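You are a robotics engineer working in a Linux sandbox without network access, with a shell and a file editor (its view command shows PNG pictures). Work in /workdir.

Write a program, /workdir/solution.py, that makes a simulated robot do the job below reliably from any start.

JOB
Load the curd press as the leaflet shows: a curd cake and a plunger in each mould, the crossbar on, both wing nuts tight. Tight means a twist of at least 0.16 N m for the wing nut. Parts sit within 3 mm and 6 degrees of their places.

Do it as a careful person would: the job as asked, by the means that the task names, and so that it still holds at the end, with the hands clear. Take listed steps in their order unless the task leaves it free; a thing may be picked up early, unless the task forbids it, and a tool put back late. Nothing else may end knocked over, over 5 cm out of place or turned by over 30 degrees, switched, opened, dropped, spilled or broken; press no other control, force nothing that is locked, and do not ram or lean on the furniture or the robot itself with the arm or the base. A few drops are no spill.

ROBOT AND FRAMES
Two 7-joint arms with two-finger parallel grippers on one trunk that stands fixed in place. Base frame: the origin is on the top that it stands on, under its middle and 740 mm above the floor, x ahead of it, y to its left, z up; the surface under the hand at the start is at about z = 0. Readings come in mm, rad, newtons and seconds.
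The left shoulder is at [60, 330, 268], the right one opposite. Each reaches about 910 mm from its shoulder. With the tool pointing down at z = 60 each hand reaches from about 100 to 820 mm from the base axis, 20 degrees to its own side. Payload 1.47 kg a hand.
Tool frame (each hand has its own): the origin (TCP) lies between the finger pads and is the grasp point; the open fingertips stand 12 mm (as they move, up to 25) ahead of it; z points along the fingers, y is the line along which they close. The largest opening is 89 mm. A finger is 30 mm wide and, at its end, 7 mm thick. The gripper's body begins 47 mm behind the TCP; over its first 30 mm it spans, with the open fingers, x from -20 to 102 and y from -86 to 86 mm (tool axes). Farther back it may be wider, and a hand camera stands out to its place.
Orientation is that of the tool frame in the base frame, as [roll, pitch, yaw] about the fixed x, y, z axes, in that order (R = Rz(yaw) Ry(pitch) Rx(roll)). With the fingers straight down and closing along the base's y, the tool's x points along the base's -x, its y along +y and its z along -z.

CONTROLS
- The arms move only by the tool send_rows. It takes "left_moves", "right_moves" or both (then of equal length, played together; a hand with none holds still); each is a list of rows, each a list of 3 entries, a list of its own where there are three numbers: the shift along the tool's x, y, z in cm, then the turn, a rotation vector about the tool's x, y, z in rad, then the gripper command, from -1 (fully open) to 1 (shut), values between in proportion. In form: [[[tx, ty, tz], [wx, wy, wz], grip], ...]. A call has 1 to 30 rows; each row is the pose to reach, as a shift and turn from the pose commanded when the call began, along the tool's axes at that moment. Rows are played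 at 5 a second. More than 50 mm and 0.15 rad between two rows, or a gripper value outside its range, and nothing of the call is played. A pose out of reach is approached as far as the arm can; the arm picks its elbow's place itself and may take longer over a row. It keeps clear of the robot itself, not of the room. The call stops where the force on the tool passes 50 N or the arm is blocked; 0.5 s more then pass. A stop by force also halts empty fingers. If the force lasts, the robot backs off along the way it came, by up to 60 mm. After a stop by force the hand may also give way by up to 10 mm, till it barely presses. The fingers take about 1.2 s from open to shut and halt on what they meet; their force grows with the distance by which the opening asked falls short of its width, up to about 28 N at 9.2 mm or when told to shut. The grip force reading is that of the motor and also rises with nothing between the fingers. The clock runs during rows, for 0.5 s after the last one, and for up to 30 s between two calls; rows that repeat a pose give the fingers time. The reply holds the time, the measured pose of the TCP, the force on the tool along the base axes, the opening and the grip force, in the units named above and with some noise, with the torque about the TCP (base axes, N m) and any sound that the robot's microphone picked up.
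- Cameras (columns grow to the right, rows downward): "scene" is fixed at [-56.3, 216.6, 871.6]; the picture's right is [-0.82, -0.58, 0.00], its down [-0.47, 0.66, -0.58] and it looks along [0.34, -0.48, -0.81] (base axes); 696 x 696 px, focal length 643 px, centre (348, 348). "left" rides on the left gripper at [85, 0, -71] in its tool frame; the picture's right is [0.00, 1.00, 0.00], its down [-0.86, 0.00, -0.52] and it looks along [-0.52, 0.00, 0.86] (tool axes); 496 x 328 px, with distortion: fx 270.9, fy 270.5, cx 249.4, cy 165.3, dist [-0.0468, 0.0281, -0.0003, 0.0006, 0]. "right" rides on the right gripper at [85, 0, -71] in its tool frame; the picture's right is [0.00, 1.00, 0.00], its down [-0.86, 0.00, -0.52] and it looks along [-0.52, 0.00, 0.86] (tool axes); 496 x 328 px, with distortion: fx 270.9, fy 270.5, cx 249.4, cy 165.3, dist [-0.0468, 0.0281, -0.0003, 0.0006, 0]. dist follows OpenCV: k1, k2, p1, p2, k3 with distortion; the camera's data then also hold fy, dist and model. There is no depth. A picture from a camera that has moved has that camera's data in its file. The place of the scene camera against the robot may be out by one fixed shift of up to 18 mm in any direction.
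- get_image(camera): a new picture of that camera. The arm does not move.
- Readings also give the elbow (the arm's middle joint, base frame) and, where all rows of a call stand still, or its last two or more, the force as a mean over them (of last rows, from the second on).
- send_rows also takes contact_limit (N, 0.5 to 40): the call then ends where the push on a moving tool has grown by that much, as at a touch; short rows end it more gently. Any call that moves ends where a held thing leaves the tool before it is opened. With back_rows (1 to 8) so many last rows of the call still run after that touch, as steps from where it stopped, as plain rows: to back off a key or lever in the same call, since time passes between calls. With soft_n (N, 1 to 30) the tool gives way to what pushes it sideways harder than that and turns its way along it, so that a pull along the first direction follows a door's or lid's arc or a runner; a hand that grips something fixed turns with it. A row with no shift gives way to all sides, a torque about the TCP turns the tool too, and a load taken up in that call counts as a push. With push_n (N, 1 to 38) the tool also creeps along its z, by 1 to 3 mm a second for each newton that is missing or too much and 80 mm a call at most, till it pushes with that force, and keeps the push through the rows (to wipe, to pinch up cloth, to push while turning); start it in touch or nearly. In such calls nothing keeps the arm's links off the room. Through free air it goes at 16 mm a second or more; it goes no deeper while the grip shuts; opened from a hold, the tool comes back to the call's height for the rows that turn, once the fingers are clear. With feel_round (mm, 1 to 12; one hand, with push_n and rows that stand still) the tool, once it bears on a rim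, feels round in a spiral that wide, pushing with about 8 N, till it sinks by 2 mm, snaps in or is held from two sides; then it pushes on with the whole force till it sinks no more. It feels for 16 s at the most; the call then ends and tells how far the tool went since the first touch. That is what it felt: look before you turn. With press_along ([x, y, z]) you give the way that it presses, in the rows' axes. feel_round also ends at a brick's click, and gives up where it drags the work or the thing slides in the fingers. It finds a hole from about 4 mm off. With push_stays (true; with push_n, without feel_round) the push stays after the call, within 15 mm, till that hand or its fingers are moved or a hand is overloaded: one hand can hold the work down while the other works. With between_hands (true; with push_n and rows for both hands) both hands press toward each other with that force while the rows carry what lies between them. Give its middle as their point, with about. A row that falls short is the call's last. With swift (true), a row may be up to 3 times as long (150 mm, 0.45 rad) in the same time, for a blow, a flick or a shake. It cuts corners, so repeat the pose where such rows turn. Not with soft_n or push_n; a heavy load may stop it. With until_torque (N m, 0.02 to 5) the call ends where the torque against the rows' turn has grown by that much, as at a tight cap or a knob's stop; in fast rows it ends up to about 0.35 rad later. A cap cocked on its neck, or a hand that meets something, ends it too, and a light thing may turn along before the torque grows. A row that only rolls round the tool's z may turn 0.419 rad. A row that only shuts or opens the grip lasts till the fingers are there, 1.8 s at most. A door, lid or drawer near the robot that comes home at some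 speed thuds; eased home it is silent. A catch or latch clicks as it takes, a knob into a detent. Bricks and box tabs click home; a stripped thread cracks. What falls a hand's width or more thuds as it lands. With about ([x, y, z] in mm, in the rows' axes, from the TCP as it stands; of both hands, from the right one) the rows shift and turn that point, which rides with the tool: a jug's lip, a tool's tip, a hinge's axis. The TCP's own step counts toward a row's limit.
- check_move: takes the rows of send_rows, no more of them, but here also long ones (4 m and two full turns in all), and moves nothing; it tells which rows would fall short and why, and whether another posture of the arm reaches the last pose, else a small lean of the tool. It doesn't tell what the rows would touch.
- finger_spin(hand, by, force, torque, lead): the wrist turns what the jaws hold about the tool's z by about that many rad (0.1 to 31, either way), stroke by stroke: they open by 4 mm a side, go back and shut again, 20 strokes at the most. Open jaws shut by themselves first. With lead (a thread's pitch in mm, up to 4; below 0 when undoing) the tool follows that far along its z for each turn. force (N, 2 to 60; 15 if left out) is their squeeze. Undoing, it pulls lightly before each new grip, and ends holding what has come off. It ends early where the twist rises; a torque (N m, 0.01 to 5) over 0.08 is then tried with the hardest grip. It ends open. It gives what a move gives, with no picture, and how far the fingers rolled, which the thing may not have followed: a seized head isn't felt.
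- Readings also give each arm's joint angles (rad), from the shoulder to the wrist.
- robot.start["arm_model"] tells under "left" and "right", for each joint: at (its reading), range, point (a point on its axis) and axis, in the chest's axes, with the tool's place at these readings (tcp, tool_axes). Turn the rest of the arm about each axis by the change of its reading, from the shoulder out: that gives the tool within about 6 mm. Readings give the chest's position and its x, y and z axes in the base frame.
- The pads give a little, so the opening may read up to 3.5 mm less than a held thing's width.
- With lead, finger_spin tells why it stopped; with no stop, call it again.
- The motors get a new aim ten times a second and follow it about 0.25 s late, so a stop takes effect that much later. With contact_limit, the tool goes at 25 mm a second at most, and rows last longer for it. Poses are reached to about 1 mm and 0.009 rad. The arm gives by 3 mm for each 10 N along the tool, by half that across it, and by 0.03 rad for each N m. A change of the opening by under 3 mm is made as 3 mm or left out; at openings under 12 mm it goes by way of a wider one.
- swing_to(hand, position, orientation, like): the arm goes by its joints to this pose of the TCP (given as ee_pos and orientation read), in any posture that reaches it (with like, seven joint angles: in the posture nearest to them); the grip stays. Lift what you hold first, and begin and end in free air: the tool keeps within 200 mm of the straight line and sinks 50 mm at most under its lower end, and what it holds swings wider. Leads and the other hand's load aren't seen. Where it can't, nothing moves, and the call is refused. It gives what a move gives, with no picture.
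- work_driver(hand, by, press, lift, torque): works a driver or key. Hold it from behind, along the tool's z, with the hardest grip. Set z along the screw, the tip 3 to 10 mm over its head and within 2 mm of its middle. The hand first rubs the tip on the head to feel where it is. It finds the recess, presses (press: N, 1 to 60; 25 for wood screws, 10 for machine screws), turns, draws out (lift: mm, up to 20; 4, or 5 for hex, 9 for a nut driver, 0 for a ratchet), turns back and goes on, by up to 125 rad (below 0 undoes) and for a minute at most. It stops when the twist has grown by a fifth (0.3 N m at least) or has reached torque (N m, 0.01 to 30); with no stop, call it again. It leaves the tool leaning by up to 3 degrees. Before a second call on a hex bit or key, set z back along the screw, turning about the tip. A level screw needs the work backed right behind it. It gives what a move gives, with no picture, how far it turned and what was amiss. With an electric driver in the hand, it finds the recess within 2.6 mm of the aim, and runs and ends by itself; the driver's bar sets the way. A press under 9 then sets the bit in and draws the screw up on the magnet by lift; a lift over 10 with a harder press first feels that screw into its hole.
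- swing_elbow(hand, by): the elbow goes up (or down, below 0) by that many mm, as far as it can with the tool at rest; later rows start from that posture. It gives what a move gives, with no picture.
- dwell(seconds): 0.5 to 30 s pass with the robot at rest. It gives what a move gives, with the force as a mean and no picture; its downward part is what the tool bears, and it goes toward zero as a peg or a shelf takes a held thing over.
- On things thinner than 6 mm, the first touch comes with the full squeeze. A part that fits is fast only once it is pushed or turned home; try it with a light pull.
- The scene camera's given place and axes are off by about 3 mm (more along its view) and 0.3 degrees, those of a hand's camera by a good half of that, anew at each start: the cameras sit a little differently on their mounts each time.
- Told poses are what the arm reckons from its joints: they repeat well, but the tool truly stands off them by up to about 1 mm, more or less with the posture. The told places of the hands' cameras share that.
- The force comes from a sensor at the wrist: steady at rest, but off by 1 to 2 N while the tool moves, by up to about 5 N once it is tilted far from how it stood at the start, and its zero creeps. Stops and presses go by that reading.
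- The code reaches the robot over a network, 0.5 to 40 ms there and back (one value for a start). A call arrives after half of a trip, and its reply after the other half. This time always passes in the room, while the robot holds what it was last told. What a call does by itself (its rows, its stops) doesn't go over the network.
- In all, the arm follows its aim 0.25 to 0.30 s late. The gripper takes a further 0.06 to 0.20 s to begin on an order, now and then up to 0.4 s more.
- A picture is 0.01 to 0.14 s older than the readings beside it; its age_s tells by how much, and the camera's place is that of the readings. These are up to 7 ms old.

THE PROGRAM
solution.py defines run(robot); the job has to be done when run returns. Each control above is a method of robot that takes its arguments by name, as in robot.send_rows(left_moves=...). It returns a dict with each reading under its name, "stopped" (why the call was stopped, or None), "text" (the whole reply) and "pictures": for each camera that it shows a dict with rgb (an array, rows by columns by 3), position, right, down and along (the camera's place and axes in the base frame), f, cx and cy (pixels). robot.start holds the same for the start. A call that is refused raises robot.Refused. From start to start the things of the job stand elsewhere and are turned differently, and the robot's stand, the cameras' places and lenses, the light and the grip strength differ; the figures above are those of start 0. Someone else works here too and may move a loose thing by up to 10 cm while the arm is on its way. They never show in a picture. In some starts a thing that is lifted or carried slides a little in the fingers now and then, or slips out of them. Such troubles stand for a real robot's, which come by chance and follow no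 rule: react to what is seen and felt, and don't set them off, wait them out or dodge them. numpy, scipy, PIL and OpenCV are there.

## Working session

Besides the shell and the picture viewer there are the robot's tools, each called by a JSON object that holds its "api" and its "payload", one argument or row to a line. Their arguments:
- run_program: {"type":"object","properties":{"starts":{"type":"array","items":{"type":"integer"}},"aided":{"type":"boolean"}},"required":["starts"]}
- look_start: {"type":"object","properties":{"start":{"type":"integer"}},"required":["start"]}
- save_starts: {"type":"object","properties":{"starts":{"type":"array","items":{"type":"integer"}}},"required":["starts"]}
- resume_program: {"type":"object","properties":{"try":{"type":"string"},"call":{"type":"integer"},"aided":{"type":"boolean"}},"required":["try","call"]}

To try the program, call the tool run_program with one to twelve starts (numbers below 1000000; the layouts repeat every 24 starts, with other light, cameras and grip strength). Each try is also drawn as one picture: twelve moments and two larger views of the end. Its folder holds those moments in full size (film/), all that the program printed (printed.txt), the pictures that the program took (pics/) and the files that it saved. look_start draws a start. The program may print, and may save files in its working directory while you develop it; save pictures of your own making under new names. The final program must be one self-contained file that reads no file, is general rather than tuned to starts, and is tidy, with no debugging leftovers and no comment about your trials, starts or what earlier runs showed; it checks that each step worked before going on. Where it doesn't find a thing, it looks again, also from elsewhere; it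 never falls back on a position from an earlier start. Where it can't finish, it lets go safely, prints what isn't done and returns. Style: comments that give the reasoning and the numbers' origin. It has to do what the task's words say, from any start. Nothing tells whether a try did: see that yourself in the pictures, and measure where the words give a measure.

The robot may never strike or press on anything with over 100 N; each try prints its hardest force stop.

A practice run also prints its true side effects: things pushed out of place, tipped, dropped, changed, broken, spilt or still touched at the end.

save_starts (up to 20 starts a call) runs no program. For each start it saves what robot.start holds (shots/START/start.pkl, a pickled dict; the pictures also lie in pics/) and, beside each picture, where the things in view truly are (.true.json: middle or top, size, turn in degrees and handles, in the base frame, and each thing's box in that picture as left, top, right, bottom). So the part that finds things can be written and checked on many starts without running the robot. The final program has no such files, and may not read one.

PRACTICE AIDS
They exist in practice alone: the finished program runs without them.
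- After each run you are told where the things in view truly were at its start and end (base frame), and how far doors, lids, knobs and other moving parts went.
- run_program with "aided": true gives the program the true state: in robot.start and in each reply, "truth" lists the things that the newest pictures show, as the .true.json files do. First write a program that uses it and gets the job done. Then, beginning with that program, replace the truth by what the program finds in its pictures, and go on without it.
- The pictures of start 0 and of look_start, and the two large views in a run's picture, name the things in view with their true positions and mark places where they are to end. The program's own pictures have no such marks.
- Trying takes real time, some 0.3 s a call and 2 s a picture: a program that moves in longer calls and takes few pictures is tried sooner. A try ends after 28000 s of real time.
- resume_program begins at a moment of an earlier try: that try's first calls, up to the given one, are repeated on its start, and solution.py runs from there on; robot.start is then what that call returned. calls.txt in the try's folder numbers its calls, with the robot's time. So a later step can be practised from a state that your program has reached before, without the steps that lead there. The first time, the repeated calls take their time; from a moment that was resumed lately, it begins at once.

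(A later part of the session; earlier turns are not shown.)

```bash
cd /workdir; ls runs/029_start7; cut -c1-170 runs/029_start7/dev.txt | head -230
```

```text
calls.txt
dev.txt
film
film.png
log.pkl
pics
printed.txt
solution.py
[5 6s r5] clear_hand ok
[26 31s r44] survey [('press', [189.0, 167.0, 0.0], 0), ('leaflet', [506.0, 109.0, 138.0], 61), ('bar', [156.0, 423.0, 19.0], 5), ('mould', [314.0, -47.0, 11.0], 1), ('mo
[26 31s r47] plan ('mould', (43, 0, 26)) left [220.4 -46.5  10.6] yaw 30 [-0.  -0.5  1.   2.2  0.4  1.2  1.3]
[44 67s r77] calibrate press n4 sh0.81 [187.5 164.5  0. ] d[-1.3 -2.8 0. ] t0.0 y23.3 | err[0.5 0.5 0. ] t0 y23.0 mount [-0.4 0.9 1.3 -1.5 1.9 0.6]
[44 67s r77] calibrate ok
[51 74s r84] fetch mould n2 sh0.87 [218.5 -49.8 10.2] d[-0. -0. -0.] t0.2 y30.0 | err[0.5 0.1 0.2] t0 y0.0
[53 79s r87] line {'contact_limit': 5} short 0.0 [219.  -50.   68.6] goal [218.5 -49.8  68.7] F [0.3 0.1 0. ] 
[56 84s r95] fetch ok
[58 86s r97] held mould n1 sh0.84 [218.3 -50.3 185.1] d[0.7 -0.6 0.1] t0.2 y30.0 | err[0.3 -0.4 0.1] t0 y0.0 w58.8 inhand[0.1 0.5 58.2]
[58 86s r97] held mould n1 sh0.84 [218.3 -50.3 185.1] d[0.7 -0.5 0.1] t0.2 y30.0 | err[0.3 -0.4 0.1] t0 y0.0 w58.8 inhand[0.1 0.5 58.2]
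[61 90s r104] held mould n1 sh0.79 [226.9 181.9 184.8] d[-0.3 0.1 -0.1] t0.2 y38.0 | err[-0.1 -0.3 -0.2] t0 y8.0 w58.8 inhand[-0.2 0.2 58.4]
[61 90s r104] held mould n1 sh0.79 [226.9 181.9 184.8] d[-0.3 0.1 -0.1] t0.2 y38.0 | err[-0.1 -0.3 -0.2] t0 y8.0 w58.8 inhand[-0.2 0.2 58.4]
[61 90s r104] place press n1 sh0.75 [188. 164.6  0.1] d[0.5 0. 0.1] t0.0 y23.3 | err[1. 0.6 0.1] t0 y23.0
[64 93s r109] held mould n1 sh0.74 [227.4 182.1 41.5] d[0.3 0.1 -0. ] t0.2 y38.1 | err[0.3 0.1 0.5] t0 y8.0 w58.8 inhand[0.1 0.4 58.4]
[64 93s r109] held mould n1 sh0.75 [227.4 182.1 41.5] d[0.3 0.1 -0. ] t0.2 y38.1 | err[0.3 0.1 0.5] t0 y8.0 w58.8 inhand[0.1 0.4 58.4]
[64 93s r109] place press n1 sh0.79 [188.1 164.5  0.6] d[0.7 -0.1 0.6] t0.0 y23.4 | err[1.1 0.5 0.6] t0 y23.0
[66 96s r113] line {'contact_limit': 3} short 2.2 [227.4 181.6  84.2] goal [227.2 182.   82. ] F [0.2 0.1 0.4] stopped in row 7 (left hand): the force on the tool changed
[71 101s r118] check mould n1 sh0.81 [227.3 181.2 26. ] d[0.3 -0.3 -0. ] t0.3 y38.1 | err[0.5 0.2 -0. ] t0 y8.0
[71 101s r118] place press n1 sh0.73 [188.1 164.4  0.5] d[0.6 -0.1 0.5] t0.0 y23.4 | err[1.1 0.4 0.5] t0 y23.0
[73 104s r120] put ok
[73 104s r122] plan ('mould', (-43, 0, 26)) left [314.1 -46.6  10.9] yaw 0 [ 1.3 -0.1 -0.4  2.1 -0.   1.1  1. ]
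[80 113s r130] fetch mould n2 sh0.89 [312.6 -49.9 10.4] d[0.1 0.1 0.1] t0.3 y-0.0 | err[0.6 -0.1 0.4] t0 y0.0
[82 118s r133] line {'contact_limit': 5} short 0.0 [312.6 -49.8  68.3] goal [312.6 -49.9  68.9] F [ 0.1 -0.1  0. ] 
[85 123s r140] fetch ok
[87 124s r142] held mould n1 sh0.81 [312.5 -50.2 185.2] d[0.1 -0.3 -0. ] t0.1 y-0.0 | err[0.5 -0.2 0.2] t0 y0.0 w59.6 inhand[0.  0.5 58.4]
[87 124s r142] held mould n1 sh0.81 [312.5 -50.2 185.2] d[0.1 -0.3 -0. ] t0.1 y-0.0 | err[0.5 -0.2 0.2] t0 y0.0 w59.6 inhand[0.  0.5 58.4]
[90 129s r150] held mould n1 sh0.83 [148. 147.7 185.7] d[-0.1 0.3 0.5] t0.1 y-21.7 | err[-0. -0.3 0.7] t0 y-26.0 w59.2 inhand[-0.2 0.2 57.9]
[90 129s r150] held mould n1 sh0.83 [148. 147.7 185.7] d[-0.1 0.3 0.5] t0.1 y-21.7 | err[-0. -0.3 0.7] t0 y-26.0 w59.2 inhand[-0.2 0.2 57.9]
[90 129s r150] place press n1 sh0.86 [187.7 164.7 -0.1] d[0.3 0.2 -0.1] t0.0 y23.4 | err[0.7 0.7 -0.1] t0 y23.0
[93 132s r154] held mould n1 sh0.80 [148. 147.8 40.4] d[-0. -0.1 -0.4] t0.1 y-21.7 | err[-0.1 -0.3 0.4] t0 y-26.0 w59.2 inhand[-0.2 0.3 58.2]
[93 132s r154] held mould n1 sh0.80 [148. 147.8 40.4] d[-0. -0.1 -0.4] t0.1 y-21.7 | err[-0.1 -0.3 0.4] t0 y-26.0 w59.2 inhand[-0.2 0.3 58.2]
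[93 132s r154] place press n1 sh0.83 [188.4 164.  0.6] d[0.9 -0.5 0.6] t0.0 y23.4 | err[1.4 0. 0.6] t0 y23.0
[95 135s r159] line {'contact_limit': 3} short 2.2 [149.3 146.8  83.9] goal [149.3 147.2  81.8] F [0.  0.2 0.5] stopped in row 7 (left hand): the force on the tool change
[100 140s r163] check mould n1 sh0.75 [148.5 146.7 25.8] d[0.5 -0.8 -0.2] t0.5 y-21.7 | err[-0.2 -0.4 -0.2] t0 y-26.0
[100 140s r163] place press n1 sh0.64 [188.2 164.  0.6] d[0.7 -0.5 0.6] t0.0 y23.4 | err[1.2 0. 0.6] t0 y23.0
[102 143s r165] put ok
[102 143s r169] plan ('cake', (43, 0, 26)) left [345.2 338.5  12.2] yaw 31 [ 1.5 -0.9 -1.1  2.2 -0.6  1.7  1.2]
[109 155s r177] fetch cake n2 sh0.82 [344.9 335.9  7.1] d[0.2 0.1 0.1] t19.6 y31.7 | err[-0.1 0. -0.1] t20 y56.0
[111 158s r181] line {'contact_limit': 5} short 0.0 [361.1 336.4  52.2] goal [360.9 336.3  52.1] F [0.4 0.1 0. ] 
[114 163s r187] fetch ok
[116 164s r189] held cake n1 sh0.63 [343.7 335. 184.3] d[-0.9 -0.7 -0.1] t21.1 y31.6 | err[-0.7 -0.5 -0.1] t20 y56.0 w44.8 inhand[-1.5 0.1 48.8]
[116 164s r189] held cake n1 sh0.63 [343.7 335. 184.3] d[-0.9 -0.7 -0.1] t21.1 y31.6 | err[-0.7 -0.5 -0.1] t20 y56.0 w44.8 inhand[-1.5 0.1 48.8]
[119 169s r196] held cake n1 sh0.58 [227. 180.9 185.1] d[0.4 -0.2 0.2] t0.5 y53.3 | err[-0.  0.1 -0.9] t1 y78.0 w44.8 inhand[-1.4 0.5 48.7]
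[119 169s r196] held cake n1 sh0.51 [227.7 181.9 185.2] d[1. 0.8 0.2] t5.4 y53.3 | err[-0.6 -0.6 -0.9] t1 y78.0 w44.8 inhand[-0.3 0.4 48.6]
[119 169s r196] place press n1 sh0.82 [187.8 164.6  0. ] d[0.3 0.1 0. ] t0.0 y23.3 | err[0.8 0.6 0. ] t0 y23.0
[119 169s r196] place mould n1 sh0.76 [227.4 181.7 25.9] d[0.1 0.5 -0. ] t0.3 y38.1 | err[0.6 0.7 -0.1] t0 y8.0
[122 172s r200] held cake n1 sh0.61 [227.3 182.5 97.7] d[0.3 0.5 -0.5] t0.2 y53.3 | err[0.3 0.5 -1.3] t2 y78.0 w44.8 inhand[-0.9 0.4 49.2]
[122 172s r200] held cake n1 sh0.61 [227.3 182.5 97.7] d[0.3 0.5 -0.5] t0.2 y53.3 | err[0.3 0.5 -1.3] t2 y78.0 w44.8 inhand[-0.8 0.4 49.2]
[122 172s r200] place press n1 sh0.82 [188.1 164.7  0.3] d[0.6 0.1 0.3] t0.0 y23.4 | err[1.1 0.7 0.3] t0 y23.0
[122 172s r200] place mould n1 sh0.78 [227.5 181.7 25.9] d[0.2 0.5 -0.1] t0.3 y38.1 | err[0.7 0.7 -0.1] t0 y8.0
[124 176s r205] line {'contact_limit': 3} short 0.0 [227.  181.1 114.4] goal [226.8 181.3 114.6] F [ 0.2  0.  -0.8] 
[129 181s r209] check cake n1 sh0.63 [227.2 182.2 26.6] d[0.3 0.7 0.6] t0.5 y53.3 | err[-2.7 2.  0.6] t0 y80.0
[129 181s r209] place press n1 sh0.78 [187.8 164.6  0.3] d[0.3 0.1 0.3] t0.0 y23.3 | err[0.8 0.6 0.3] t0 y23.0
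[131 183s r211] put ok
[131 183s r214] plan ('cake', (-43, 0, 26)) left [274.1 466.2  15.9] yaw -90 [ 1.  -0.8 -1.   2.3  2.5 -1.3  1.9]
[141 198s r225] fetch cake n2 sh0.66 [273.8 464.3 10. ] d[0. -0.1 -0.1] t0.2 y-90.0 | err[-0.2 0.3 0. ] t0 y155.0
[143 202s r228] line {'contact_limit': 5} short 0.0 [274.1 464.5  57.5] goal [273.8 464.3  57.7] F [ 0.3 -0.2  0. ] 
[146 207s r234] fetch ok
[148 208s r236] held cake n1 sh0.65 [273.8 465.1 184.1] d[0.2 1. -0.5] t1.5 y-90.0 | err[-0.3 0.5 -0.9] t0 y155.0 w44.8 inhand[-0.8 0.1 48.4]
[148 208s r236] held cake n1 sh0.60 [273.8 464.1 184.1] d[0.3 -0.1 -0.5] t4.2 y-90.0 | err[-0.4 1.6 -1. ] t0 y155.0 w44.8 inhand[0.2 0.1 48.4]
[152 213s r244] held cake n1 sh0.67 [149.4 148.1 185.1] d[0. 0.5 0.3] t0.9 y-156.6 | err[0.1 1. -0.9] t1 y88.0 w44.8 inhand[-1.  0.6 48.2]
[152 213s r244] held cake n1 sh0.67 [149.4 148.1 185.1] d[-0.  0.5 0.3] t0.9 y-156.6 | err[0.1 1. -0.9] t1 y88.0 w44.8 inhand[-1.  0.6 48.2]
[152 213s r244] place press n1 sh0.82 [187.3 164.4  0.2] d[-0.2 -0.2 0.2] t0.0 y23.3 | err[0.3 0.4 0.2] t0 y23.0
[152 213s r244] place mould n1 sh0.87 [148.3 147.1 25.8] d[-0.2 0.4 0. ] t0.5 y-21.7 | err[-0.4 0. -0.2] t0 y-26.0
[155 216s r248] held cake n1 sh0.68 [148.5 146.9 98.3] d[-0. -0.1 0.1] t0.4 y-156.6 | err[0.5 0. -0.7] t2 y88.0 w44.8 inhand[-0.9 0.5 48.1]
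[155 216s r248] held cake n1 sh0.68 [148.5 146.9 98.3] d[-0. -0.1 0.1] t0.4 y-156.6 | err[0.5 0. -0.7] t2 y88.0 w44.8 inhand[-0.9 0.5 48.1]
[155 216s r248] place press n1 sh0.77 [187.4 164.5  0. ] d[-0.1 -0.  0. ] t0.0 y23.4 | err[0.4 0.5 0. ] t0 y23.0
[155 216s r248] place mould n1 sh0.84 [148.3 147.2 25.8] d[-0.2 0.5 -0. ] t0.5 y-21.7 | err[-0.4 0.1 -0.2] t0 y-26.0
[157 220s r254] line {'contact_limit': 3} short 0.0 [149.2 146.7 113.8] goal [149.3 146.9 114.4] F [ 0.2 -0.2 -0.8] 
[162 225s r260] check cake n1 sh0.62 [146.7 146.3 24.4] d[-1.3 -1.2 -1.6] t0.4 y-156.6 | err[-0.3 0.4 -1.6] t0 y86.0
[162 225s r260] place press n1 sh0.81 [187.3 164.3  0.3] d[-0.2 -0.2 0.3] t0.0 y23.3 | err[0.3 0.3 0.3] t0 y23.0
[164 228s r262] put ok
[164 228s r266] plan ('plunger', (43, 0, 68)) left [ 215.7 -155.    10.2] yaw 0 [ 1.6  0.1 -0.4  1.9  0.1  1.2  1.2]
[173 242s r277] fetch plunger n2 sh0.79 [213.5 -158.  10.2] d[-0.  0.1 -0. ] t0.3 y0.0 | err[0.6 -0.  0.2] t0 y-54.0
[175 246s r280] line {'contact_limit': 5} short 0.0 [ 213.3 -157.7   64.7] goal [ 213.5 -158.    65.2] F [ 0.4 -0.1  0. ] 
[178 251s r286] fetch ok
[180 252s r288] held plunger n1 sh0.77 [213.5 -158.4 184.7] d[0.1 -0.5 -0.5] t1.8 y0.0 | err[-0.3 -0.3 -0.3] t0 y-54.0 w22.8 inhand[0.5 0.8 55.2]
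[180 252s r288] held plunger n1 sh0.76 [213.4 -158.4 184.6] d[0.1 -0.5 -0.6] t1.9 y0.0 | err[-0.4 -0.3 -0.4] t0 y-54.0 w22.8 inhand[0.4 0.8 55.3]
[184 258s r297] held plunger n1 sh0.77 [228.2 181.4 184.5] d[0.2 0.1 -0.2] t0.4 y-21.7 | err[-1.  0.3 -0.5] t2 y-76.0 w22.8 inhand[0.6 0.6 55.3]
[184 258s r297] held plunger n1 sh0.77 [228.2 181.4 184.5] d[0.2 0.1 -0.2] t0.4 y-21.7 | err[-1.  0.3 -0.5] t2 y-76.0 w22.8 inhand[0.6 0.6 55.3]
[184 258s r298] place press n1 sh0.80 [187.4 164.3 -0.2] d[-0.1 -0.3 -0.2] t0.0 y23.3 | err[0.4 0.3 -0.2] t0 y23.0
[184 258s r298] place mould n1 sh0.57 [227.6 181.1 25.9] d[0.3 -0.1 -0. ] t0.3 y38.1 | err[-0.2 0.1 -0.1] t0 y8.0
[187 261s r301] held plunger n1 sh0.73 [227.4 180.9 98.1] d[0.1 0.1 0.2] t0.1 y-21.7 | err[-0.6 -0.1 0.1] t2 y-76.0 w22.8 inhand[0.7 0.5 55.2]
[187 261s r301] held plunger n1 sh0.73 [227.4 180.9 98.2] d[0.1 0.1 0.2] t0.1 y-21.7 | err[-0.6 -0.1 0.2] t2 y-76.0 w22.8 inhand[0.7 0.5 55.2]
[187 261s r301] place press n1 sh0.78 [187.6 163.8  0.3] d[0.1 -0.7 0.3] t0.0 y23.3 | err[0.6 -0.2 0.3] t0 y23.0
[187 261s r301] place mould n1 sh0.79 [227.5 180.9 25.9] d[0.2 -0.3 -0. ] t0.3 y38.1 | err[-0.3 -0.1 -0.1] t0 y8.0
[189 266s r307] line {'contact_limit': 3} short 2.6 [229.3 181.5 123. ] goal [229.  181.  120.5] F [ 0.5 -0.2 -0.1] stopped in row 14 (left hand): the force on the tool c
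[194 270s r312] check plunger n1 sh0.82 [228.4 181.3 67.7] d[1.4 -0.2 -0.3] t0.3 y-21.7 | err[-0.5 -0.7 -0.3] t0 y-75.0
[194 270s r312] place press n1 sh0.78 [187.5 163.9  0.4] d[0. -0.7 0.4] t0.0 y23.3 | err[0.5 -0.1 0.4] t0 y23.0
[196 273s r313] put ok
[196 273s r316] plan ('plunger', (-43, 0, 68)) left [ 314.9 -144.8   11. ] yaw 0 [ 1.5  0.3 -0.5  1.7  0.1  1.2  1. ]
[204 283s r324] fetch plunger n2 sh0.78 [312.5 -147.8  10.4] d[0. 0. 0.] t0.3 y0.0 | err[0.6 0.1 0.4] t0 y0.0
[206 288s r327] line {'contact_limit': 5} short 0.0 [ 312.6 -147.5   65.4] goal [ 312.5 -147.8   65.4] F [ 0.3 -0.1 -0.1] 
[209 293s r332] fetch ok
[211 294s r334] held plunger n1 sh0.73 [312.6 -148.  184.9] d[0.2 -0.2 -0.5] t1.7 y-0.0 | err[-0.1 0. -0.1] t0 y0.0 w22.8 inhand[0.3 0.8 55.3]
[211 294s r334] held plunger n1 sh0.74 [312.6 -148.  184.7] d[0.2 -0.2 -0.6] t1.9 y-0.0 | err[-0.2 0. -0.3] t0 y0.0 w22.8 inhand[0.2 0.8 55.5]
[215 300s r341] held plunger n1 sh0.77 [149. 147.2 184.7] d[0.  0.3 -0.4] t0.2 y-36.6 | err[-1.  0.2 -0.3] t2 y-37.0 w22.8 inhand[0.1 0.6 55.7]
[215 300s r341] held plunger n1 sh0.77 [149. 147.2 184.7] d[0.  0.3 -0.4] t0.2 y-36.6 | err[-1.1 0.2 -0.3] t2 y-37.0 w22.8 inhand[0.1 0.6 55.7]
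[215 300s r342] place press n1 sh0.76 [187.8 164.1 -0.1] d[0.3 -0.4 -0.1] t0.0 y23.4 | err[0.8 0.1 -0.1] t0 y23.0
[215 300s r342] place mould n1 sh0.63 [146.9 146.7 25.8] d[-1.6 0. -0. ] t0.5 y-21.7 | err[0.1 -0.3 -0.2] t0 y-23.0
[218 302s r345] held plunger n1 sh0.77 [146.6 147.  97.8] d[0. 0.1 0.4] t0.3 y-36.6 | err[-0.5 0.1 -0.2] t2 y-37.0 w22.8 inhand[0.1 0.5 55.3]
[218 302s r345] held plunger n1 sh0.77 [146.6 147.  97.8] d[0. 0.1 0.4] t0.4 y-36.6 | err[-0.5 0.1 -0.2] t2 y-37.0 w22.8 inhand[0.1 0.5 55.4]
[218 302s r345] place press n1 sh0.79 [187.5 164.3  0.1] d[0.1 -0.2 0.1] t0.0 y23.5 | err[0.5 0.3 0.1] t0 y23.0
[218 302s r345] place mould n1 sh0.74 [146.3 146.9 25.8] d[-2.2 0.2 0. ] t0.5 y-21.7 | err[-0.4 -0.2 -0.2] t0 y-23.0
[220 307s r350] line {'contact_limit': 3} short 2.4 [148.3 146.1 122.9] goal [148.2 146.1 120.5] F [ 0.5  0.1 -0.5] stopped in row 15 (left hand): the force on the tool c
[225 312s r354] check plunger n1 sh0.71 [147.4 146.5 67.5] d[-0.5 -1. -0.5] t0.4 y-36.6 | err[0.5 -0.7 -0.5] t0 y-36.0
[225 312s r354] place press n1 sh0.80 [187.7 164.2 -0.2] d[0.2 -0.3 -0.2] t0.0 y23.4 | err[0.7 0.2 -0.2] t0 y23.0
[227 314s r356] put ok
[227 314s r357] plan ('bar', (0, 0, 120)) left [156.4 423.3  19.2] yaw -89 [ 0.4 -0.8 -0.7  2.6  2.6 -1.3  1.6]
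[236 326s r366] fetch bar n2 sh0.88 [157.4 420.9 17.4] d[0.2 0. 0.1] t2.3 y-89.3 | err[-0.3 -0.1 -0.6] t0 y-89.0
[238 330s r369] line {'contact_limit': 5} short 0.0 [157.  451.2  43.4] goal [157.  450.9  43.7] F [ 0.3  0.1 -0.1] 
[241 334s r375] fetch ok
[243 335s r377] held bar n1 sh0.92 [156.8 420.9 185.7] d[-0.3 0.1 0.5] t0.3 y-89.1 | err[-0.2 -0.1 -0.3] t0 y-89.0 w32.1 inhand[30.1 0.5 25.5]
[243 335s r377] held bar n1 sh0.92 [156.8 420.9 185.7] d[-0.3 0.1 0.5] t0.3 y-89.1 | err[-0.2 -0.2 -0.3] t0 y-89.0 w32.1 inhand[30.1 0.5 25.5]
[247 340s r382] held bar n1 sh0.74 [186.9 165. 187.8] d[-0.9 0.3 3.1] t1.6 y-156.9 | err[-0.9 1.1 5.8] t2 y-157.0 w32.1 inhand[30.8 1.1 22.4]
[247 340s r382] held bar n1 sh0.74 [187.1 165. 187.8] d[-0.7 0.4 3.1] t1.6 y-156.9 | err[-0.7 1.1 5.8] t2 y-157.0 w32.1 inhand[30.6 1.1 22.3]
[247 340s r382] place press n1 sh0.93 [187.5 164.3  0.2] d[0. -0.2 0.2] t0.0 y23.3 | err[0.5 0.3 0.2] t0 y23.0
[250 342s r386] held bar n1 sh0.80 [188. 164.8 156.3] d[0.8 0.4 -3.9] t1.7 y-156.8 | err[-0.2 0.6 2.3] t3 y-157.0 w32.1 inhand[30.  1.1 26.3]
[250 342s r386] held bar n1 sh0.81 [188.8 164.7 154.3] d[1.6 0.3 -5.9] t3.3 y-156.5 | err[0.3 0.4 0.2] t3 y-157.0 w32.1 inhand[29.3 0.7 28.3]
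[250 342s r386] place press n1 sh0.94 [187.6 164.5  0.1] d[0.2 -0.  0.1] t0.0 y23.3 | err[0.6 0.5 0.1] t0 y23.0
[252 347s r397] line {'contact_limit': 3} short 5.4 [215.8 176.2 148.4] goal [215.7 175.8 143. ] F [ 0.1  0.2 -0.6] stopped in row 19 (left hand): the force on the tool c
[257 352s r402] check bar n1 sh0.88 [187.3 163.8 119.8] d[-0.2 -0.7 -0.2] t0.3 y-156.6 | err[-0.8 -0.2 -0.2] t0 y-157.0
[257 352s r402] place press n1 sh0.68 [187.9 164.6 -0. ] d[0.4 0.1 -0. ] t0.0 y23.3 | err[0.9 0.6 -0. ] t0 y23.0
[259 354s r403] put ok
[259 354s r405] plan ('nut', (100, 0, 138)) left [216.6 502.2   9.1] yaw -178 [ 0.7 -0.8 -1.   2.4  2.5 -1.3  0.2]
[267 364s r414] fetch nut n2 sh0.76 [217.1 499.8 10.7] d[-0.4 -0.1 0.7] t1.3 y-89.7 | err[-0.1 -0.1 0.2] t0 y-89.0
[269 369s r417] line {'contact_limit': 5} short 0.0 [217.1 499.8  40.3] goal [217.1 499.8  40.7] F [0.4 0.1 0. ] 
[272 375s r424] fetch ok
[274 376s r426] held nut n1 sh0.71 [216.3 500.4 185.4] d[-0.5 0.8 0.1] t0.5 y-88.7 | err[-0.8 0.4 0.9] t0 y-89.0 w42.0 inhand[0.5 0.7 29.8]
[274 376s r426] held nut n1 sh0.71 [216.1 500.4 185.7] d[-0.6 0.8 0.3] t0.7 y-88.7 | err[-1.  0.4 1.2] t0 y-89.0 w42.0 inhand[0.7 0.7 29.5]
[277 380s r433] held nut n1 sh0.66 [278.6 203.3 185. ] d[-0.7 -0.5 -0. ] t1.3 y-169.1 | err[0.8 0.3 0.5] t5 y-172.0 w41.6 inhand[0.2 -0.1 29.8]
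[277 380s r433] held nut n1 sh0.66 [278.6 203.2 184.9] d[-0.7 -0.5 -0.1] t1.3 y-169.0 | err[0.8 0.2 0.4] t5 y-172.0 w41.6 inhand[0.1 -0.1 29.9]
[277 380s r433] place press n1 sh0.78 [188. 164.2 -0. ] d[0.5 -0.3 -0. ] t0.0 y23.4 | err[1.  0.2 -0. ] t0 y23.0
[280 382s r435] held nut n1 sh0.66 [279.8 204.2 160.3] d[-0.1 0.2 0.4] t0.9 y-169.2 | err[-0.  0.1 0.8] t4 y-172.0 w41.6 inhand[0.4 -0.1 29.4]
[280 382s r435] held nut n1 sh0.66 [279.8 204.2 160.3] d[-0.1 0.2 0.4] t0.9 y-169.2 | err[-0.  0.1 0.8] t4 y-172.0 w41.6 inhand[0.4 -0.1 29.4]
[280 382s r435] place press n1 sh0.78 [188.1 164.4  0.2] d[0.6 -0.2 0.2] t0.0 y23.4 | err[1.1 0.4 0.2] t0 y23.0
[282 386s r440] line {'contact_limit': 3} short 4.4 [279.1 203.6 176.4] goal [279.3 203.4 171.9] F [0.3 0.2 0.1] stopped in row 9 (left hand): the force on the tool chang
[287 390s r444] check nut n1 sh0.67 [279.9 204.1 145.2] d[0.5 0. -0.1] t0.2 y-171.9 | err[0.9 0.1 -0.3] t0 y-172.0
[287 390s r444] place press n1 sh0.74 [188.1 164.5  0. ] d[0.6 -0.1 0. ] t0.0 y23.3 | err[1.1 0.5 0. ] t0 y23.0
[287 390s r444] put ok
[291 394s r449] tighten nut n1 sh0.71 [279.5 204.4 145.6] d[-0.4 0.3 0.4] t0.3 y-172.4 | err[0.5 0.5 0.1] t0 y-172.0
[291 394s r449] place press n1 sh0.72 [187.8 164.5 -0. ] d[0.4 -0. -0. ] t0.0 y23.3 | err[0.8 0.5 -0. ] t0 y23.0
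[293 403s r455] line {'contact_limit': 5} short 0.0 [279.6 203.7 167. ] goal [279.7 204.1 166.9] F [ 0.3  0.  -0.5] 
[294 405s r457] twist 8 -0.03 54.5
[345 521s r655] twist 3 0.1 16.4
[346 522s r659] twist -0 0.15 16.4
[347 524s r663] twist -3 0.18 16.4
[348 525s r666] twist -7 0.22 16.4
[349 527s r670] twist -10 0.23 16.4
[350 528s r673] twist -14 0.24 16.4
[351 530s r676] twist -14 0.25 16.4
[356 535s r681] check_down nut n1 sh0.69 [279.7 203.7 137.8] d[0.3 -0.4 -3.2] t0.0 y8.3 | err[0.7 -0.3 0.3] t0 y-172.0
[356 535s r681] tighten ok
[356 535s r682] plan ('nut', (-100, 0, 138)) left [219.  392.3  15.3] yaw 1 [ 0.9 -0.8 -0.7  2.6  2.6 -1.3 -2.6]
[364 544s r691] fetch nut n2 sh0.72 [218.9 389.2 10.3] d[-0.2 0.1 -0.3] t1.4 y90.6 | err[1.2 -0.7 -0.2] t0 y-89.0
[366 547s r694] line {'contact_limit': 5} short 0.0 [219.  389.6  40.4] goal [218.9 389.2  40.3] F [ 0.4  0.2 -0.5] 
[369 553s r700] fetch ok
[371 554s r701] held nut n1 sh0.64 [219. 388.6 184.3] d[-0.1 -0.2 -0.4] t0.2 y91.5 | err[0. -0.4 -0.2] t0 y-89.0 w41.6 inhand[-0.1 0.5 30.6]
[371 554s r701] held nut n1 sh0.63 [218.2 388.6 183.6] d[-0.9 -0.2 -1.1] t1.2 y89.2 | err[-0.6 -0.4 -0.9] t0 y-89.0 w41.6 inhand[-0.9 0.5 31.3]
[375 559s r709] held nut n1 sh0.69 [95.5 126. 184.9] d[0.2 0.9 -0. ] t0.9 y22.2 | err[-0.4 -0.2 -0.6] t0 y-158.0 w41.6 inhand[-0.9 -0. 30.7]
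[375 559s r709] held nut n1 sh0.69 [95.4 126.1 184.7] d[0.1 1.1 -0.3] t0.8 y22.2 | err[-0.5 -0. -0.8] t0 y-158.0 w41.6 inhand[-1.1 -0. 30.9]
[375 559s r709] place press n1 sh0.75 [187.8 164.4  0.4] d[0.4 -0.1 0.4] t0.0 y23.4 | err[-0.2 0.4 0.4] t0 y23.0
[378 561s r712] held nut n1 sh0.75 [96. 124.5 161.1] d[-0.2 -0.5 0.5] t0.3 y22.2 | err[0.1 -0.5 -0.4] t1 y-158.0 w41.6 inhand[-0.6 0.4 30.2]
[378 561s r712] held nut n1 sh0.75 [96.1 124.4 161.4] d[-0.2 -0.6 0.8] t0.5 y22.2 | err[0.1 -0.7 -0.1] t1 y-158.0 w41.6 inhand[-0.4 0.4 29.9]
[378 561s r712] place press n1 sh0.72 [187.7 164.4  0.4] d[0.2 -0.2 0.4] t0.0 y23.4 | err[-0.3 0.4 0.4] t0 y23.0
[380 565s r717] line {'contact_limit': 3} short 3.2 [ 96.2 124.6 176. ] goal [ 96.2 124.8 172.9] F [ 0.4  0.  -0.4] stopped in row 10 (left hand): the force on the tool c
[385 569s r722] check nut n1 sh0.71 [95.8 124.5 145.6] d[0.2 -0.5 0.3] t0.3 y22.5 | err[-0.3 -0.5 0.1] t0 y-158.0
[385 569s r722] place press n1 sh0.67 [187.8 164.4  0.5] d[0.3 -0.1 0.5] t0.0 y23.3 | err[-0.2 0.4 0.5] t0 y23.0
[385 569s r722] put ok
[391 578s r729] tighten nut n1 sh0.61 [96.2 125.3 145.9] d[0.5 0.8 0.3] t0.3 y22.6 | err[0.2 0.2 0.4] t0 y-158.0
[391 578s r729] place press n1 sh0.77 [188.2 164.8  0.2] d[0.7 0.3 0.2] t0.0 y23.3 | err[0.2 0.8 0.2] t0 y23.0
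[393 585s r735] line {'contact_limit': 5} short 0.0 [ 96.6 125.  166.6] goal [ 96.3 125.2 166.9] F [ 0.4  0.3 -0.5] 
[394 587s r736] twist 23 -0.03 54.5
[445 705s r935] twist 20 0.1 16.4
[446 707s r939] twist 16 0.15 16.4
[447 708s r943] twist 13 0.15 16.4
[448 710s r946] twist 9 0.2 16.4
[449 711s r949] twist 6 0.23 16.0
[450 713s r953] twist 3 0.24 16.0
[451 714s r956] twist 3 0.23 16.0
[456 719s r961] check_down nut n1 sh0.68 [96.1 124.4 137.5] d[0.5 -0.6 -3.5] t0.0 y24.9 | err[0.1 -0.6 -0. ] t0 y-156.0
[456 719s r961] tighten ok
[459 722s r963] clear_hand ok
[464 733s r971] end
```

```bash
cd /workdir; cat runs/029_start13/printed.txt | head -30; grep -n -v "place press" runs/029_start13/dev.txt | cut -c1-175 | uniq | sed -n 1,75p
```

```text
mould: the mould is not where it was
cake: the cake does not sit in its place
cake: the cake does not sit in its place
cake: no cake is in reach
cake: no cake is in reach
cake: no cake is in reach
cake: no cake is in reach
Not done: cake, cake, plunger, plunger, bar, nut, nut.
clock 634.1 real 686
1:[5 5s r4] clear_hand ok
2:[27 33s r40] survey [('press', [231.0, -207.0, 0.0], 0), ('leaflet', [507.0, -283.0, 136.0], 60), ('bar', [142.0, 24.0, 17.0], 5), ('mould', [309.0, -445.0, 8.0], 0), ('moul
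3:[27 33s r47] plan ('mould', (43, 0, 26)) right [ 308.9 -444.8    7.9] yaw 150 [ 0.7 -1.1 -0.8  2.5 -0.7  1.6 -2.3]
4:[45 72s r77] calibrate press n4 sh0.73 [229.2 -208.7  0. ] d[-1.6 -1.3 0. ] t0.0 y-7.5 | err[0.2 0.3 0. ] t0 y173.0 mount [1. -0. -1.7 3.  0.3 -0.1]
5:[45 72s r77] calibrate ok
6:[55 85s r88] fetch mould n1 sh0.06 [306.6 -446.5  10.6] d[-0.7 -1.6 0.3] t1.9 y150.0 | err[27.6 22.4 0.6] t0 y7.0
7:[55 85s r88] fetch TROUBLE the mould is not where it was
8:[58 90s r91] clear_hand ok
9:[70 101s r106] survey [('press', [229.0, -209.0, 0.0], 0), ('leaflet', [507.0, -283.0, 136.0], 60), ('bar', [140.0, 23.0, 16.0], 6), ('mould', [214.0, -456.0, 10.0], 1), ('m
10:[70 101s r109] plan ('mould', (43, 0, 26)) right [ 279.7 -470.2    9.4] yaw -180 [ 1.  -0.7 -1.   2.3  2.5 -1.3  0.2]
11:[78 119s r124] fetch mould n2 sh0.87 [279.9 -468.5  10. ] d[0.3 -0. -0.2] t0.4 y-180.0 | err[0.1 0.4 -0. ] t0 y7.0
12:[80 124s r127] line {'contact_limit': 5} short 0.0 [ 279.7 -468.    68.2] goal [ 279.9 -468.5   68.4] F [ 0.   0.1 -0.1] 
13:[83 130s r136] fetch ok
14:[85 131s r138] held mould n1 sh0.84 [280.1 -467.7 185.3] d[-0.1 0.8 0.6] t0.2 y-180.0 | err[0.1 0.4 0.3] t0 y7.0 w59.1 inhand[-0.2 0.3 57.8]
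15:[85 131s r138] held mould n1 sh0.84 [280.1 -467.7 185.4] d[-0.1 0.8 0.6] t0.2 y-180.0 | err[0.1 0.4 0.4] t0 y7.0 w59.1 inhand[-0.2 0.3 57.7]
16:[88 135s r145] held mould n1 sh0.77 [272.3 -214.2 184.6] d[0.2 0.6 0.1] t0.3 y-142.8 | err[0.2 0.9 -0.4] t0 y44.0 w59.1 inhand[-0.7 0.7 57.7]
17:[88 135s r145] held mould n1 sh0.77 [272.3 -214.2 184.6] d[0.2 0.6 0.1] t0.3 y-142.8 | err[0.2 0.9 -0.4] t0 y44.0 w59.1 inhand[-0.7 0.7 57.7]
19:[91 138s r149] held mould n1 sh0.75 [272.1 -214.4  41. ] d[0.3 0.1 -0.1] t0.2 y-142.8 | err[0.  0.5 -0. ] t0 y44.0 w59.1 inhand[-1.  0.6 57.8]
20:[91 138s r149] held mould n1 sh0.75 [272.2 -214.4  41. ] d[0.4 0.1 -0.2] t0.2 y-142.8 | err[0.  0.5 -0. ] t0 y44.0 w59.1 inhand[-1.1 0.6 57.8]
22:[93 142s r153] line {'contact_limit': 3} short 2.2 [ 271.4 -215.5   83.4] goal [ 271.6 -215.8   81.2] F [0.  0.2 0. ] stopped in row 7 (right hand): the force on the tool c
23:[98 146s r157] check mould n1 sh0.87 [271.6 -214.4  25.5] d[-0.2 -0. -0.5] t0.2 y-142.8 | err[-0.3 0.7 -0.5] t0 y44.0
25:[100 150s r159] put ok
26:[100 150s r162] plan ('mould', (-43, 0, 26)) right [ 213.9 -456.    10. ] yaw 120 [ 0.7 -0.8 -0.8  2.5  2.6 -1.4  1.3]
27:[107 159s r169] fetch mould n2 sh0.87 [214.1 -456.6  10.4] d[0.1 -0. -0.1] t0.3 y120.0 | err[0.1 0.3 0.4] t0 y7.0
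28:[109 163s r172] line {'contact_limit': 5} short 0.0 [ 213.8 -456.8   68.7] goal [ 214.1 -456.6   68.9] F [ 0.  -0.1 -0.1] 
29:[112 169s r179] fetch ok
30:[114 170s r180] held mould n1 sh0.77 [213.8 -457.  184.6] d[-0.4 -0.4 0.1] t0.1 y120.0 | err[-0.2 0.9 0.6] t0 y7.0 w59.7 inhand[-0.2 -0.1 58.3]
31:[114 170s r180] held mould n1 sh0.77 [213.8 -457.  184.6] d[-0.4 -0.4 0.1] t0.1 y120.0 | err[-0.2 0.9 0.6] t0 y7.0 w59.7 inhand[-0.2 -0.1 58.3]
32:[117 175s r187] held mould n1 sh0.80 [187. -202.1 184.7] d[0.8 0.8 -0.4] t0.1 y172.3 | err[0.  0.8 -0.3] t0 y59.0 w59.7 inhand[-0.8 0.8 58.7]
33:[117 175s r187] held mould n1 sh0.81 [187. -202.1 184.7] d[0.8 0.8 -0.4] t0.1 y172.3 | err[0.1 0.8 -0.3] t0 y59.0 w59.7 inhand[-0.8 0.8 58.7]
35:[120 178s r192] held mould n1 sh0.73 [187.3 -203.3  40.9] d[0.5 -0.1 0.1] t0.1 y172.3 | err[0.2 0.7 -0.1] t0 y59.0 w59.7 inhand[-1.3 0.7 58.6]
36:[120 178s r192] held mould n1 sh0.73 [187.3 -203.3  40.9] d[0.5 -0.1 0.1] t0.1 y172.3 | err[0.2 0.7 -0.1] t0 y59.0 w59.7 inhand[-1.3 0.7 58.6]
38:[122 181s r195] line {'contact_limit': 3} short 2.8 [ 185.3 -203.2   84.3] goal [ 185.2 -203.7   81.6] F [ 0.  -0.4  0.4] stopped in row 7 (right hand): the force on the to
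39:[127 186s r199] check mould n1 sh0.81 [186.5 -202.7  25.3] d[-0.  0.4 -0.7] t0.1 y172.3 | err[0.5 0.3 -0.7] t0 y59.0
41:[129 189s r202] put ok
42:[129 189s r205] plan ('cake', (43, 0, 26)) right [276.   38.6   8.3] yaw 30 [ 2.7  0.7 -1.9  2.1  0.6  1.3 -0. ]
43:[138 203s r216] fetch cake n1 sh0.57 [274.8 38.2  9. ] d[0.2 0.9 3.1] t1.2 y30.0 | err[-0.2 0.6 -1. ] t0 y-175.0
44:[138 203s r216] fetch cake n2 sh0.61 [274.9 38.2  8.9] d[0.1 -0. -0.1] t1.1 y30.0 | err[-0.2 0.5 -1.1] t0 y-175.0
45:[140 207s r219] line {'contact_limit': 5} short 0.0 [275.2  38.   56.6] goal [274.9  38.2  56.7] F [-0.1 -0.3  0. ] 
46:[143 212s r225] fetch ok
47:[145 213s r226] held cake n1 sh0.49 [273.3 38. 184.6] d[-1.  0.5 0.3] t1.9 y30.0 | err[-1.1 0.2 -0.4] t0 y-175.0 w44.7 inhand[-0.8 -1.1 47.9]
48:[145 213s r226] held cake n1 sh0.49 [273.3 38. 184.7] d[-1.  0.5 0.3] t2.0 y30.0 | err[-1.  0.2 -0.3] t0 y-175.0 w44.7 inhand[-0.8 -1.1 47.8]
49:[148 218s r235] held cake n1 sh0.47 [270.3 -212.6 184.7] d[-1.4 0.7 -0.2] t0.6 y-67.8 | err[-0.6 1.6 -1.3] t2 y87.0 w44.7 inhand[-2.  0. 48.1]
50:[148 218s r235] held cake n1 sh0.47 [270.3 -212.5 184.6] d[-1.4 0.7 -0.3] t0.8 y-67.8 | err[-0.7 1.7 -1.4] t2 y87.0 w44.7 inhand[-2. -0. 48.2]
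52:[148 218s r235] place mould n1 sh0.52 [271.4 -214.6  25.5] d[-0.2 -0.2 -0. ] t0.2 y-142.8 | err[-0.6 0.5 -0.5] t0 y44.0
53:[151 220s r238] held cake n1 sh0.49 [271.1 -215.5  98. ] d[0.1 -0.2 -0.5] t0.7 y-67.7 | err[-1.  1.8 -1. ] t2 y87.0 w44.7 inhand[-1.8 -0. 48.5]
54:[151 220s r238] held cake n1 sh0.49 [271.1 -215.4  98. ] d[0.1 -0.2 -0.5] t0.7 y-67.7 | err[-1.  1.8 -1. ] t2 y87.0 w44.7 inhand[-1.8 -0. 48.6]
56:[151 220s r238] place mould n1 sh0.58 [271.3 -214.5  25.5] d[-0.4 -0. -0. ] t0.2 y-142.8 | err[-0.7 0.6 -0.5] t0 y44.0
57:[153 225s r244] line {'contact_limit': 3} short 0.0 [ 271.5 -215.6  113.5] goal [ 271.6 -215.6  114.1] F [-0.1 -0.3 -0.9] 
58:[158 230s r249] check cake n1 sh0.78 [275.2 -214.3  24.6] d[3.4 0.1 -1.4] t0.7 y-67.7 | err[-0.  0.7 -1.4] t0 y84.0
60:[158 230s r249] put TROUBLE the cake does not sit in its place
61:[161 234s r252] clear_hand ok
62:[208 301s r329] survey [('press', [229.0, -209.0, 0.0], 0), ('leaflet', [507.0, -283.0, 136.0], 60), ('bar', [142.0, 22.0, 17.0], 4), ('plunger', [319.0, -543.0, 11.0], 1),
63:[208 301s r331] plan ('cake', (43, 0, 26)) right [374.1  60.7  -1.5] yaw 0 [ 2.1  0.5 -1.5  1.9  0.5  1.3  0.5]
64:[215 320s r344] fetch cake n2 sh0.69 [372.6 61.6 -0.5] d[0.3 0. 0.3] t0.3 y-0.0 | err[-0.5 0.6 -0.5] t0 y-75.0
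65:[217 324s r347] line {'contact_limit': 5} short 0.0 [372.5  61.4  47.4] goal [372.6  61.6  47.2] F [-0.2 -0.2  0.4] 
66:[220 330s r353] fetch ok
67:[222 330s r354] held cake n1 sh0.50 [371.9 61.8 184.4] d[-0.6 0.7 -0. ] t0.7 y-0.0 | err[-0.9 0.7 -0.6] t0 y-76.0 w44.7 inhand[-0.5 -0.8 48.3]
68:[222 330s r354] held cake n1 sh0.44 [372.7 61.8 184.4] d[0.1 0.7 -0. ] t4.0 y-0.0 | err[-1.8 0.7 -0.6] t0 y-76.0 w44.7 inhand[0.2 -0.8 48.3]
69:[226 337s r364] held cake n1 sh0.51 [271.2 -213.6 184.4] d[-0.4 0.1 -0.2] t0.4 y-22.4 | err[-0.7 1.3 -0.6] t1 y-98.0 w44.7 inhand[-1. -0.7 48.5]
70:[226 337s r364] held cake n1 sh0.48 [272. -213.9 184.5] d[0.4 -0.3 -0.1] t4.4 y-22.4 | err[-1.4 1.7 -0.5] t1 y-98.0 w44.7 inhand[-0.1 -0.7 48.4]
72:[226 337s r364] place mould n1 sh0.47 [272.6 -214.4  25.5] d[0.9 0.1 -0. ] t0.2 y-142.8 | err[-0.4 0.7 -0.5] t0 y43.0
73:[229 339s r367] held cake n1 sh0.57 [273. -214.7  98.3] d[0.7 -0.3 0.4] t0.3 y-22.5 | err[-0.1 1.3 -0.7] t1 y-98.0 w44.7 inhand[-0.2 -0.7 48.1]
74:[229 339s r367] held cake n1 sh0.52 [274. -215.1  98.5] d[1.7 -0.7 0.7] t4.8 y-22.4 | err[-0.7 1.5 -0.5] t1 y-98.0 w44.7 inhand[0.9 -0.7 47.9]
76:[229 339s r367] place mould n1 sh0.64 [272. -214.1  25.3] d[0.3 0.3 -0.2] t0.2 y-142.8 | err[-1.  0.9 -0.7] t0 y43.0
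77:[231 344s r374] line {'contact_limit': 3} short 0.8 [ 271.5 -214.3  114.5] goal [ 271.5 -214.4  113.8] F [-0.6 -0.5  0.6] stopped in row 14 (right hand): the force on the t
78:[236 349s r380] check cake n1 sh0.10 [272.7 -213.  26.4] d[0.9 1.3 0.4] t0.2 y-22.5 | err[-2.3 1.9 0.4] t0 y84.0
80:[236 349s r380] put TROUBLE the cake does not sit in its place
81:[239 353s r383] clear_hand ok
82:[286 418s r455] survey [('press', [229.0, -209.0, 0.0], 0), ('leaflet', [507.0, -283.0, 136.0], 60), ('bar', [142.0, 22.0, 17.0], 3), ('plunger', [320.0, -544.0, 11.0], 1),
83:[286 418s r457] plan TROUBLE no cake is in reach
84:[286 418s r457] fetch TROUBLE no cake is in reach
85:[287 429s r464] clear_hand ok
86:[328 479s r522] survey [('press', [229.0, -209.0, 0.0], 0), ('leaflet', [507.0, -283.0, 136.0], 60), ('bar', [142.0, 23.0, 17.0], 3), ('plunger', [226.0, -554.0, 9.0], 0), 
87:[328 479s r524] plan TROUBLE no cake is in reach
```

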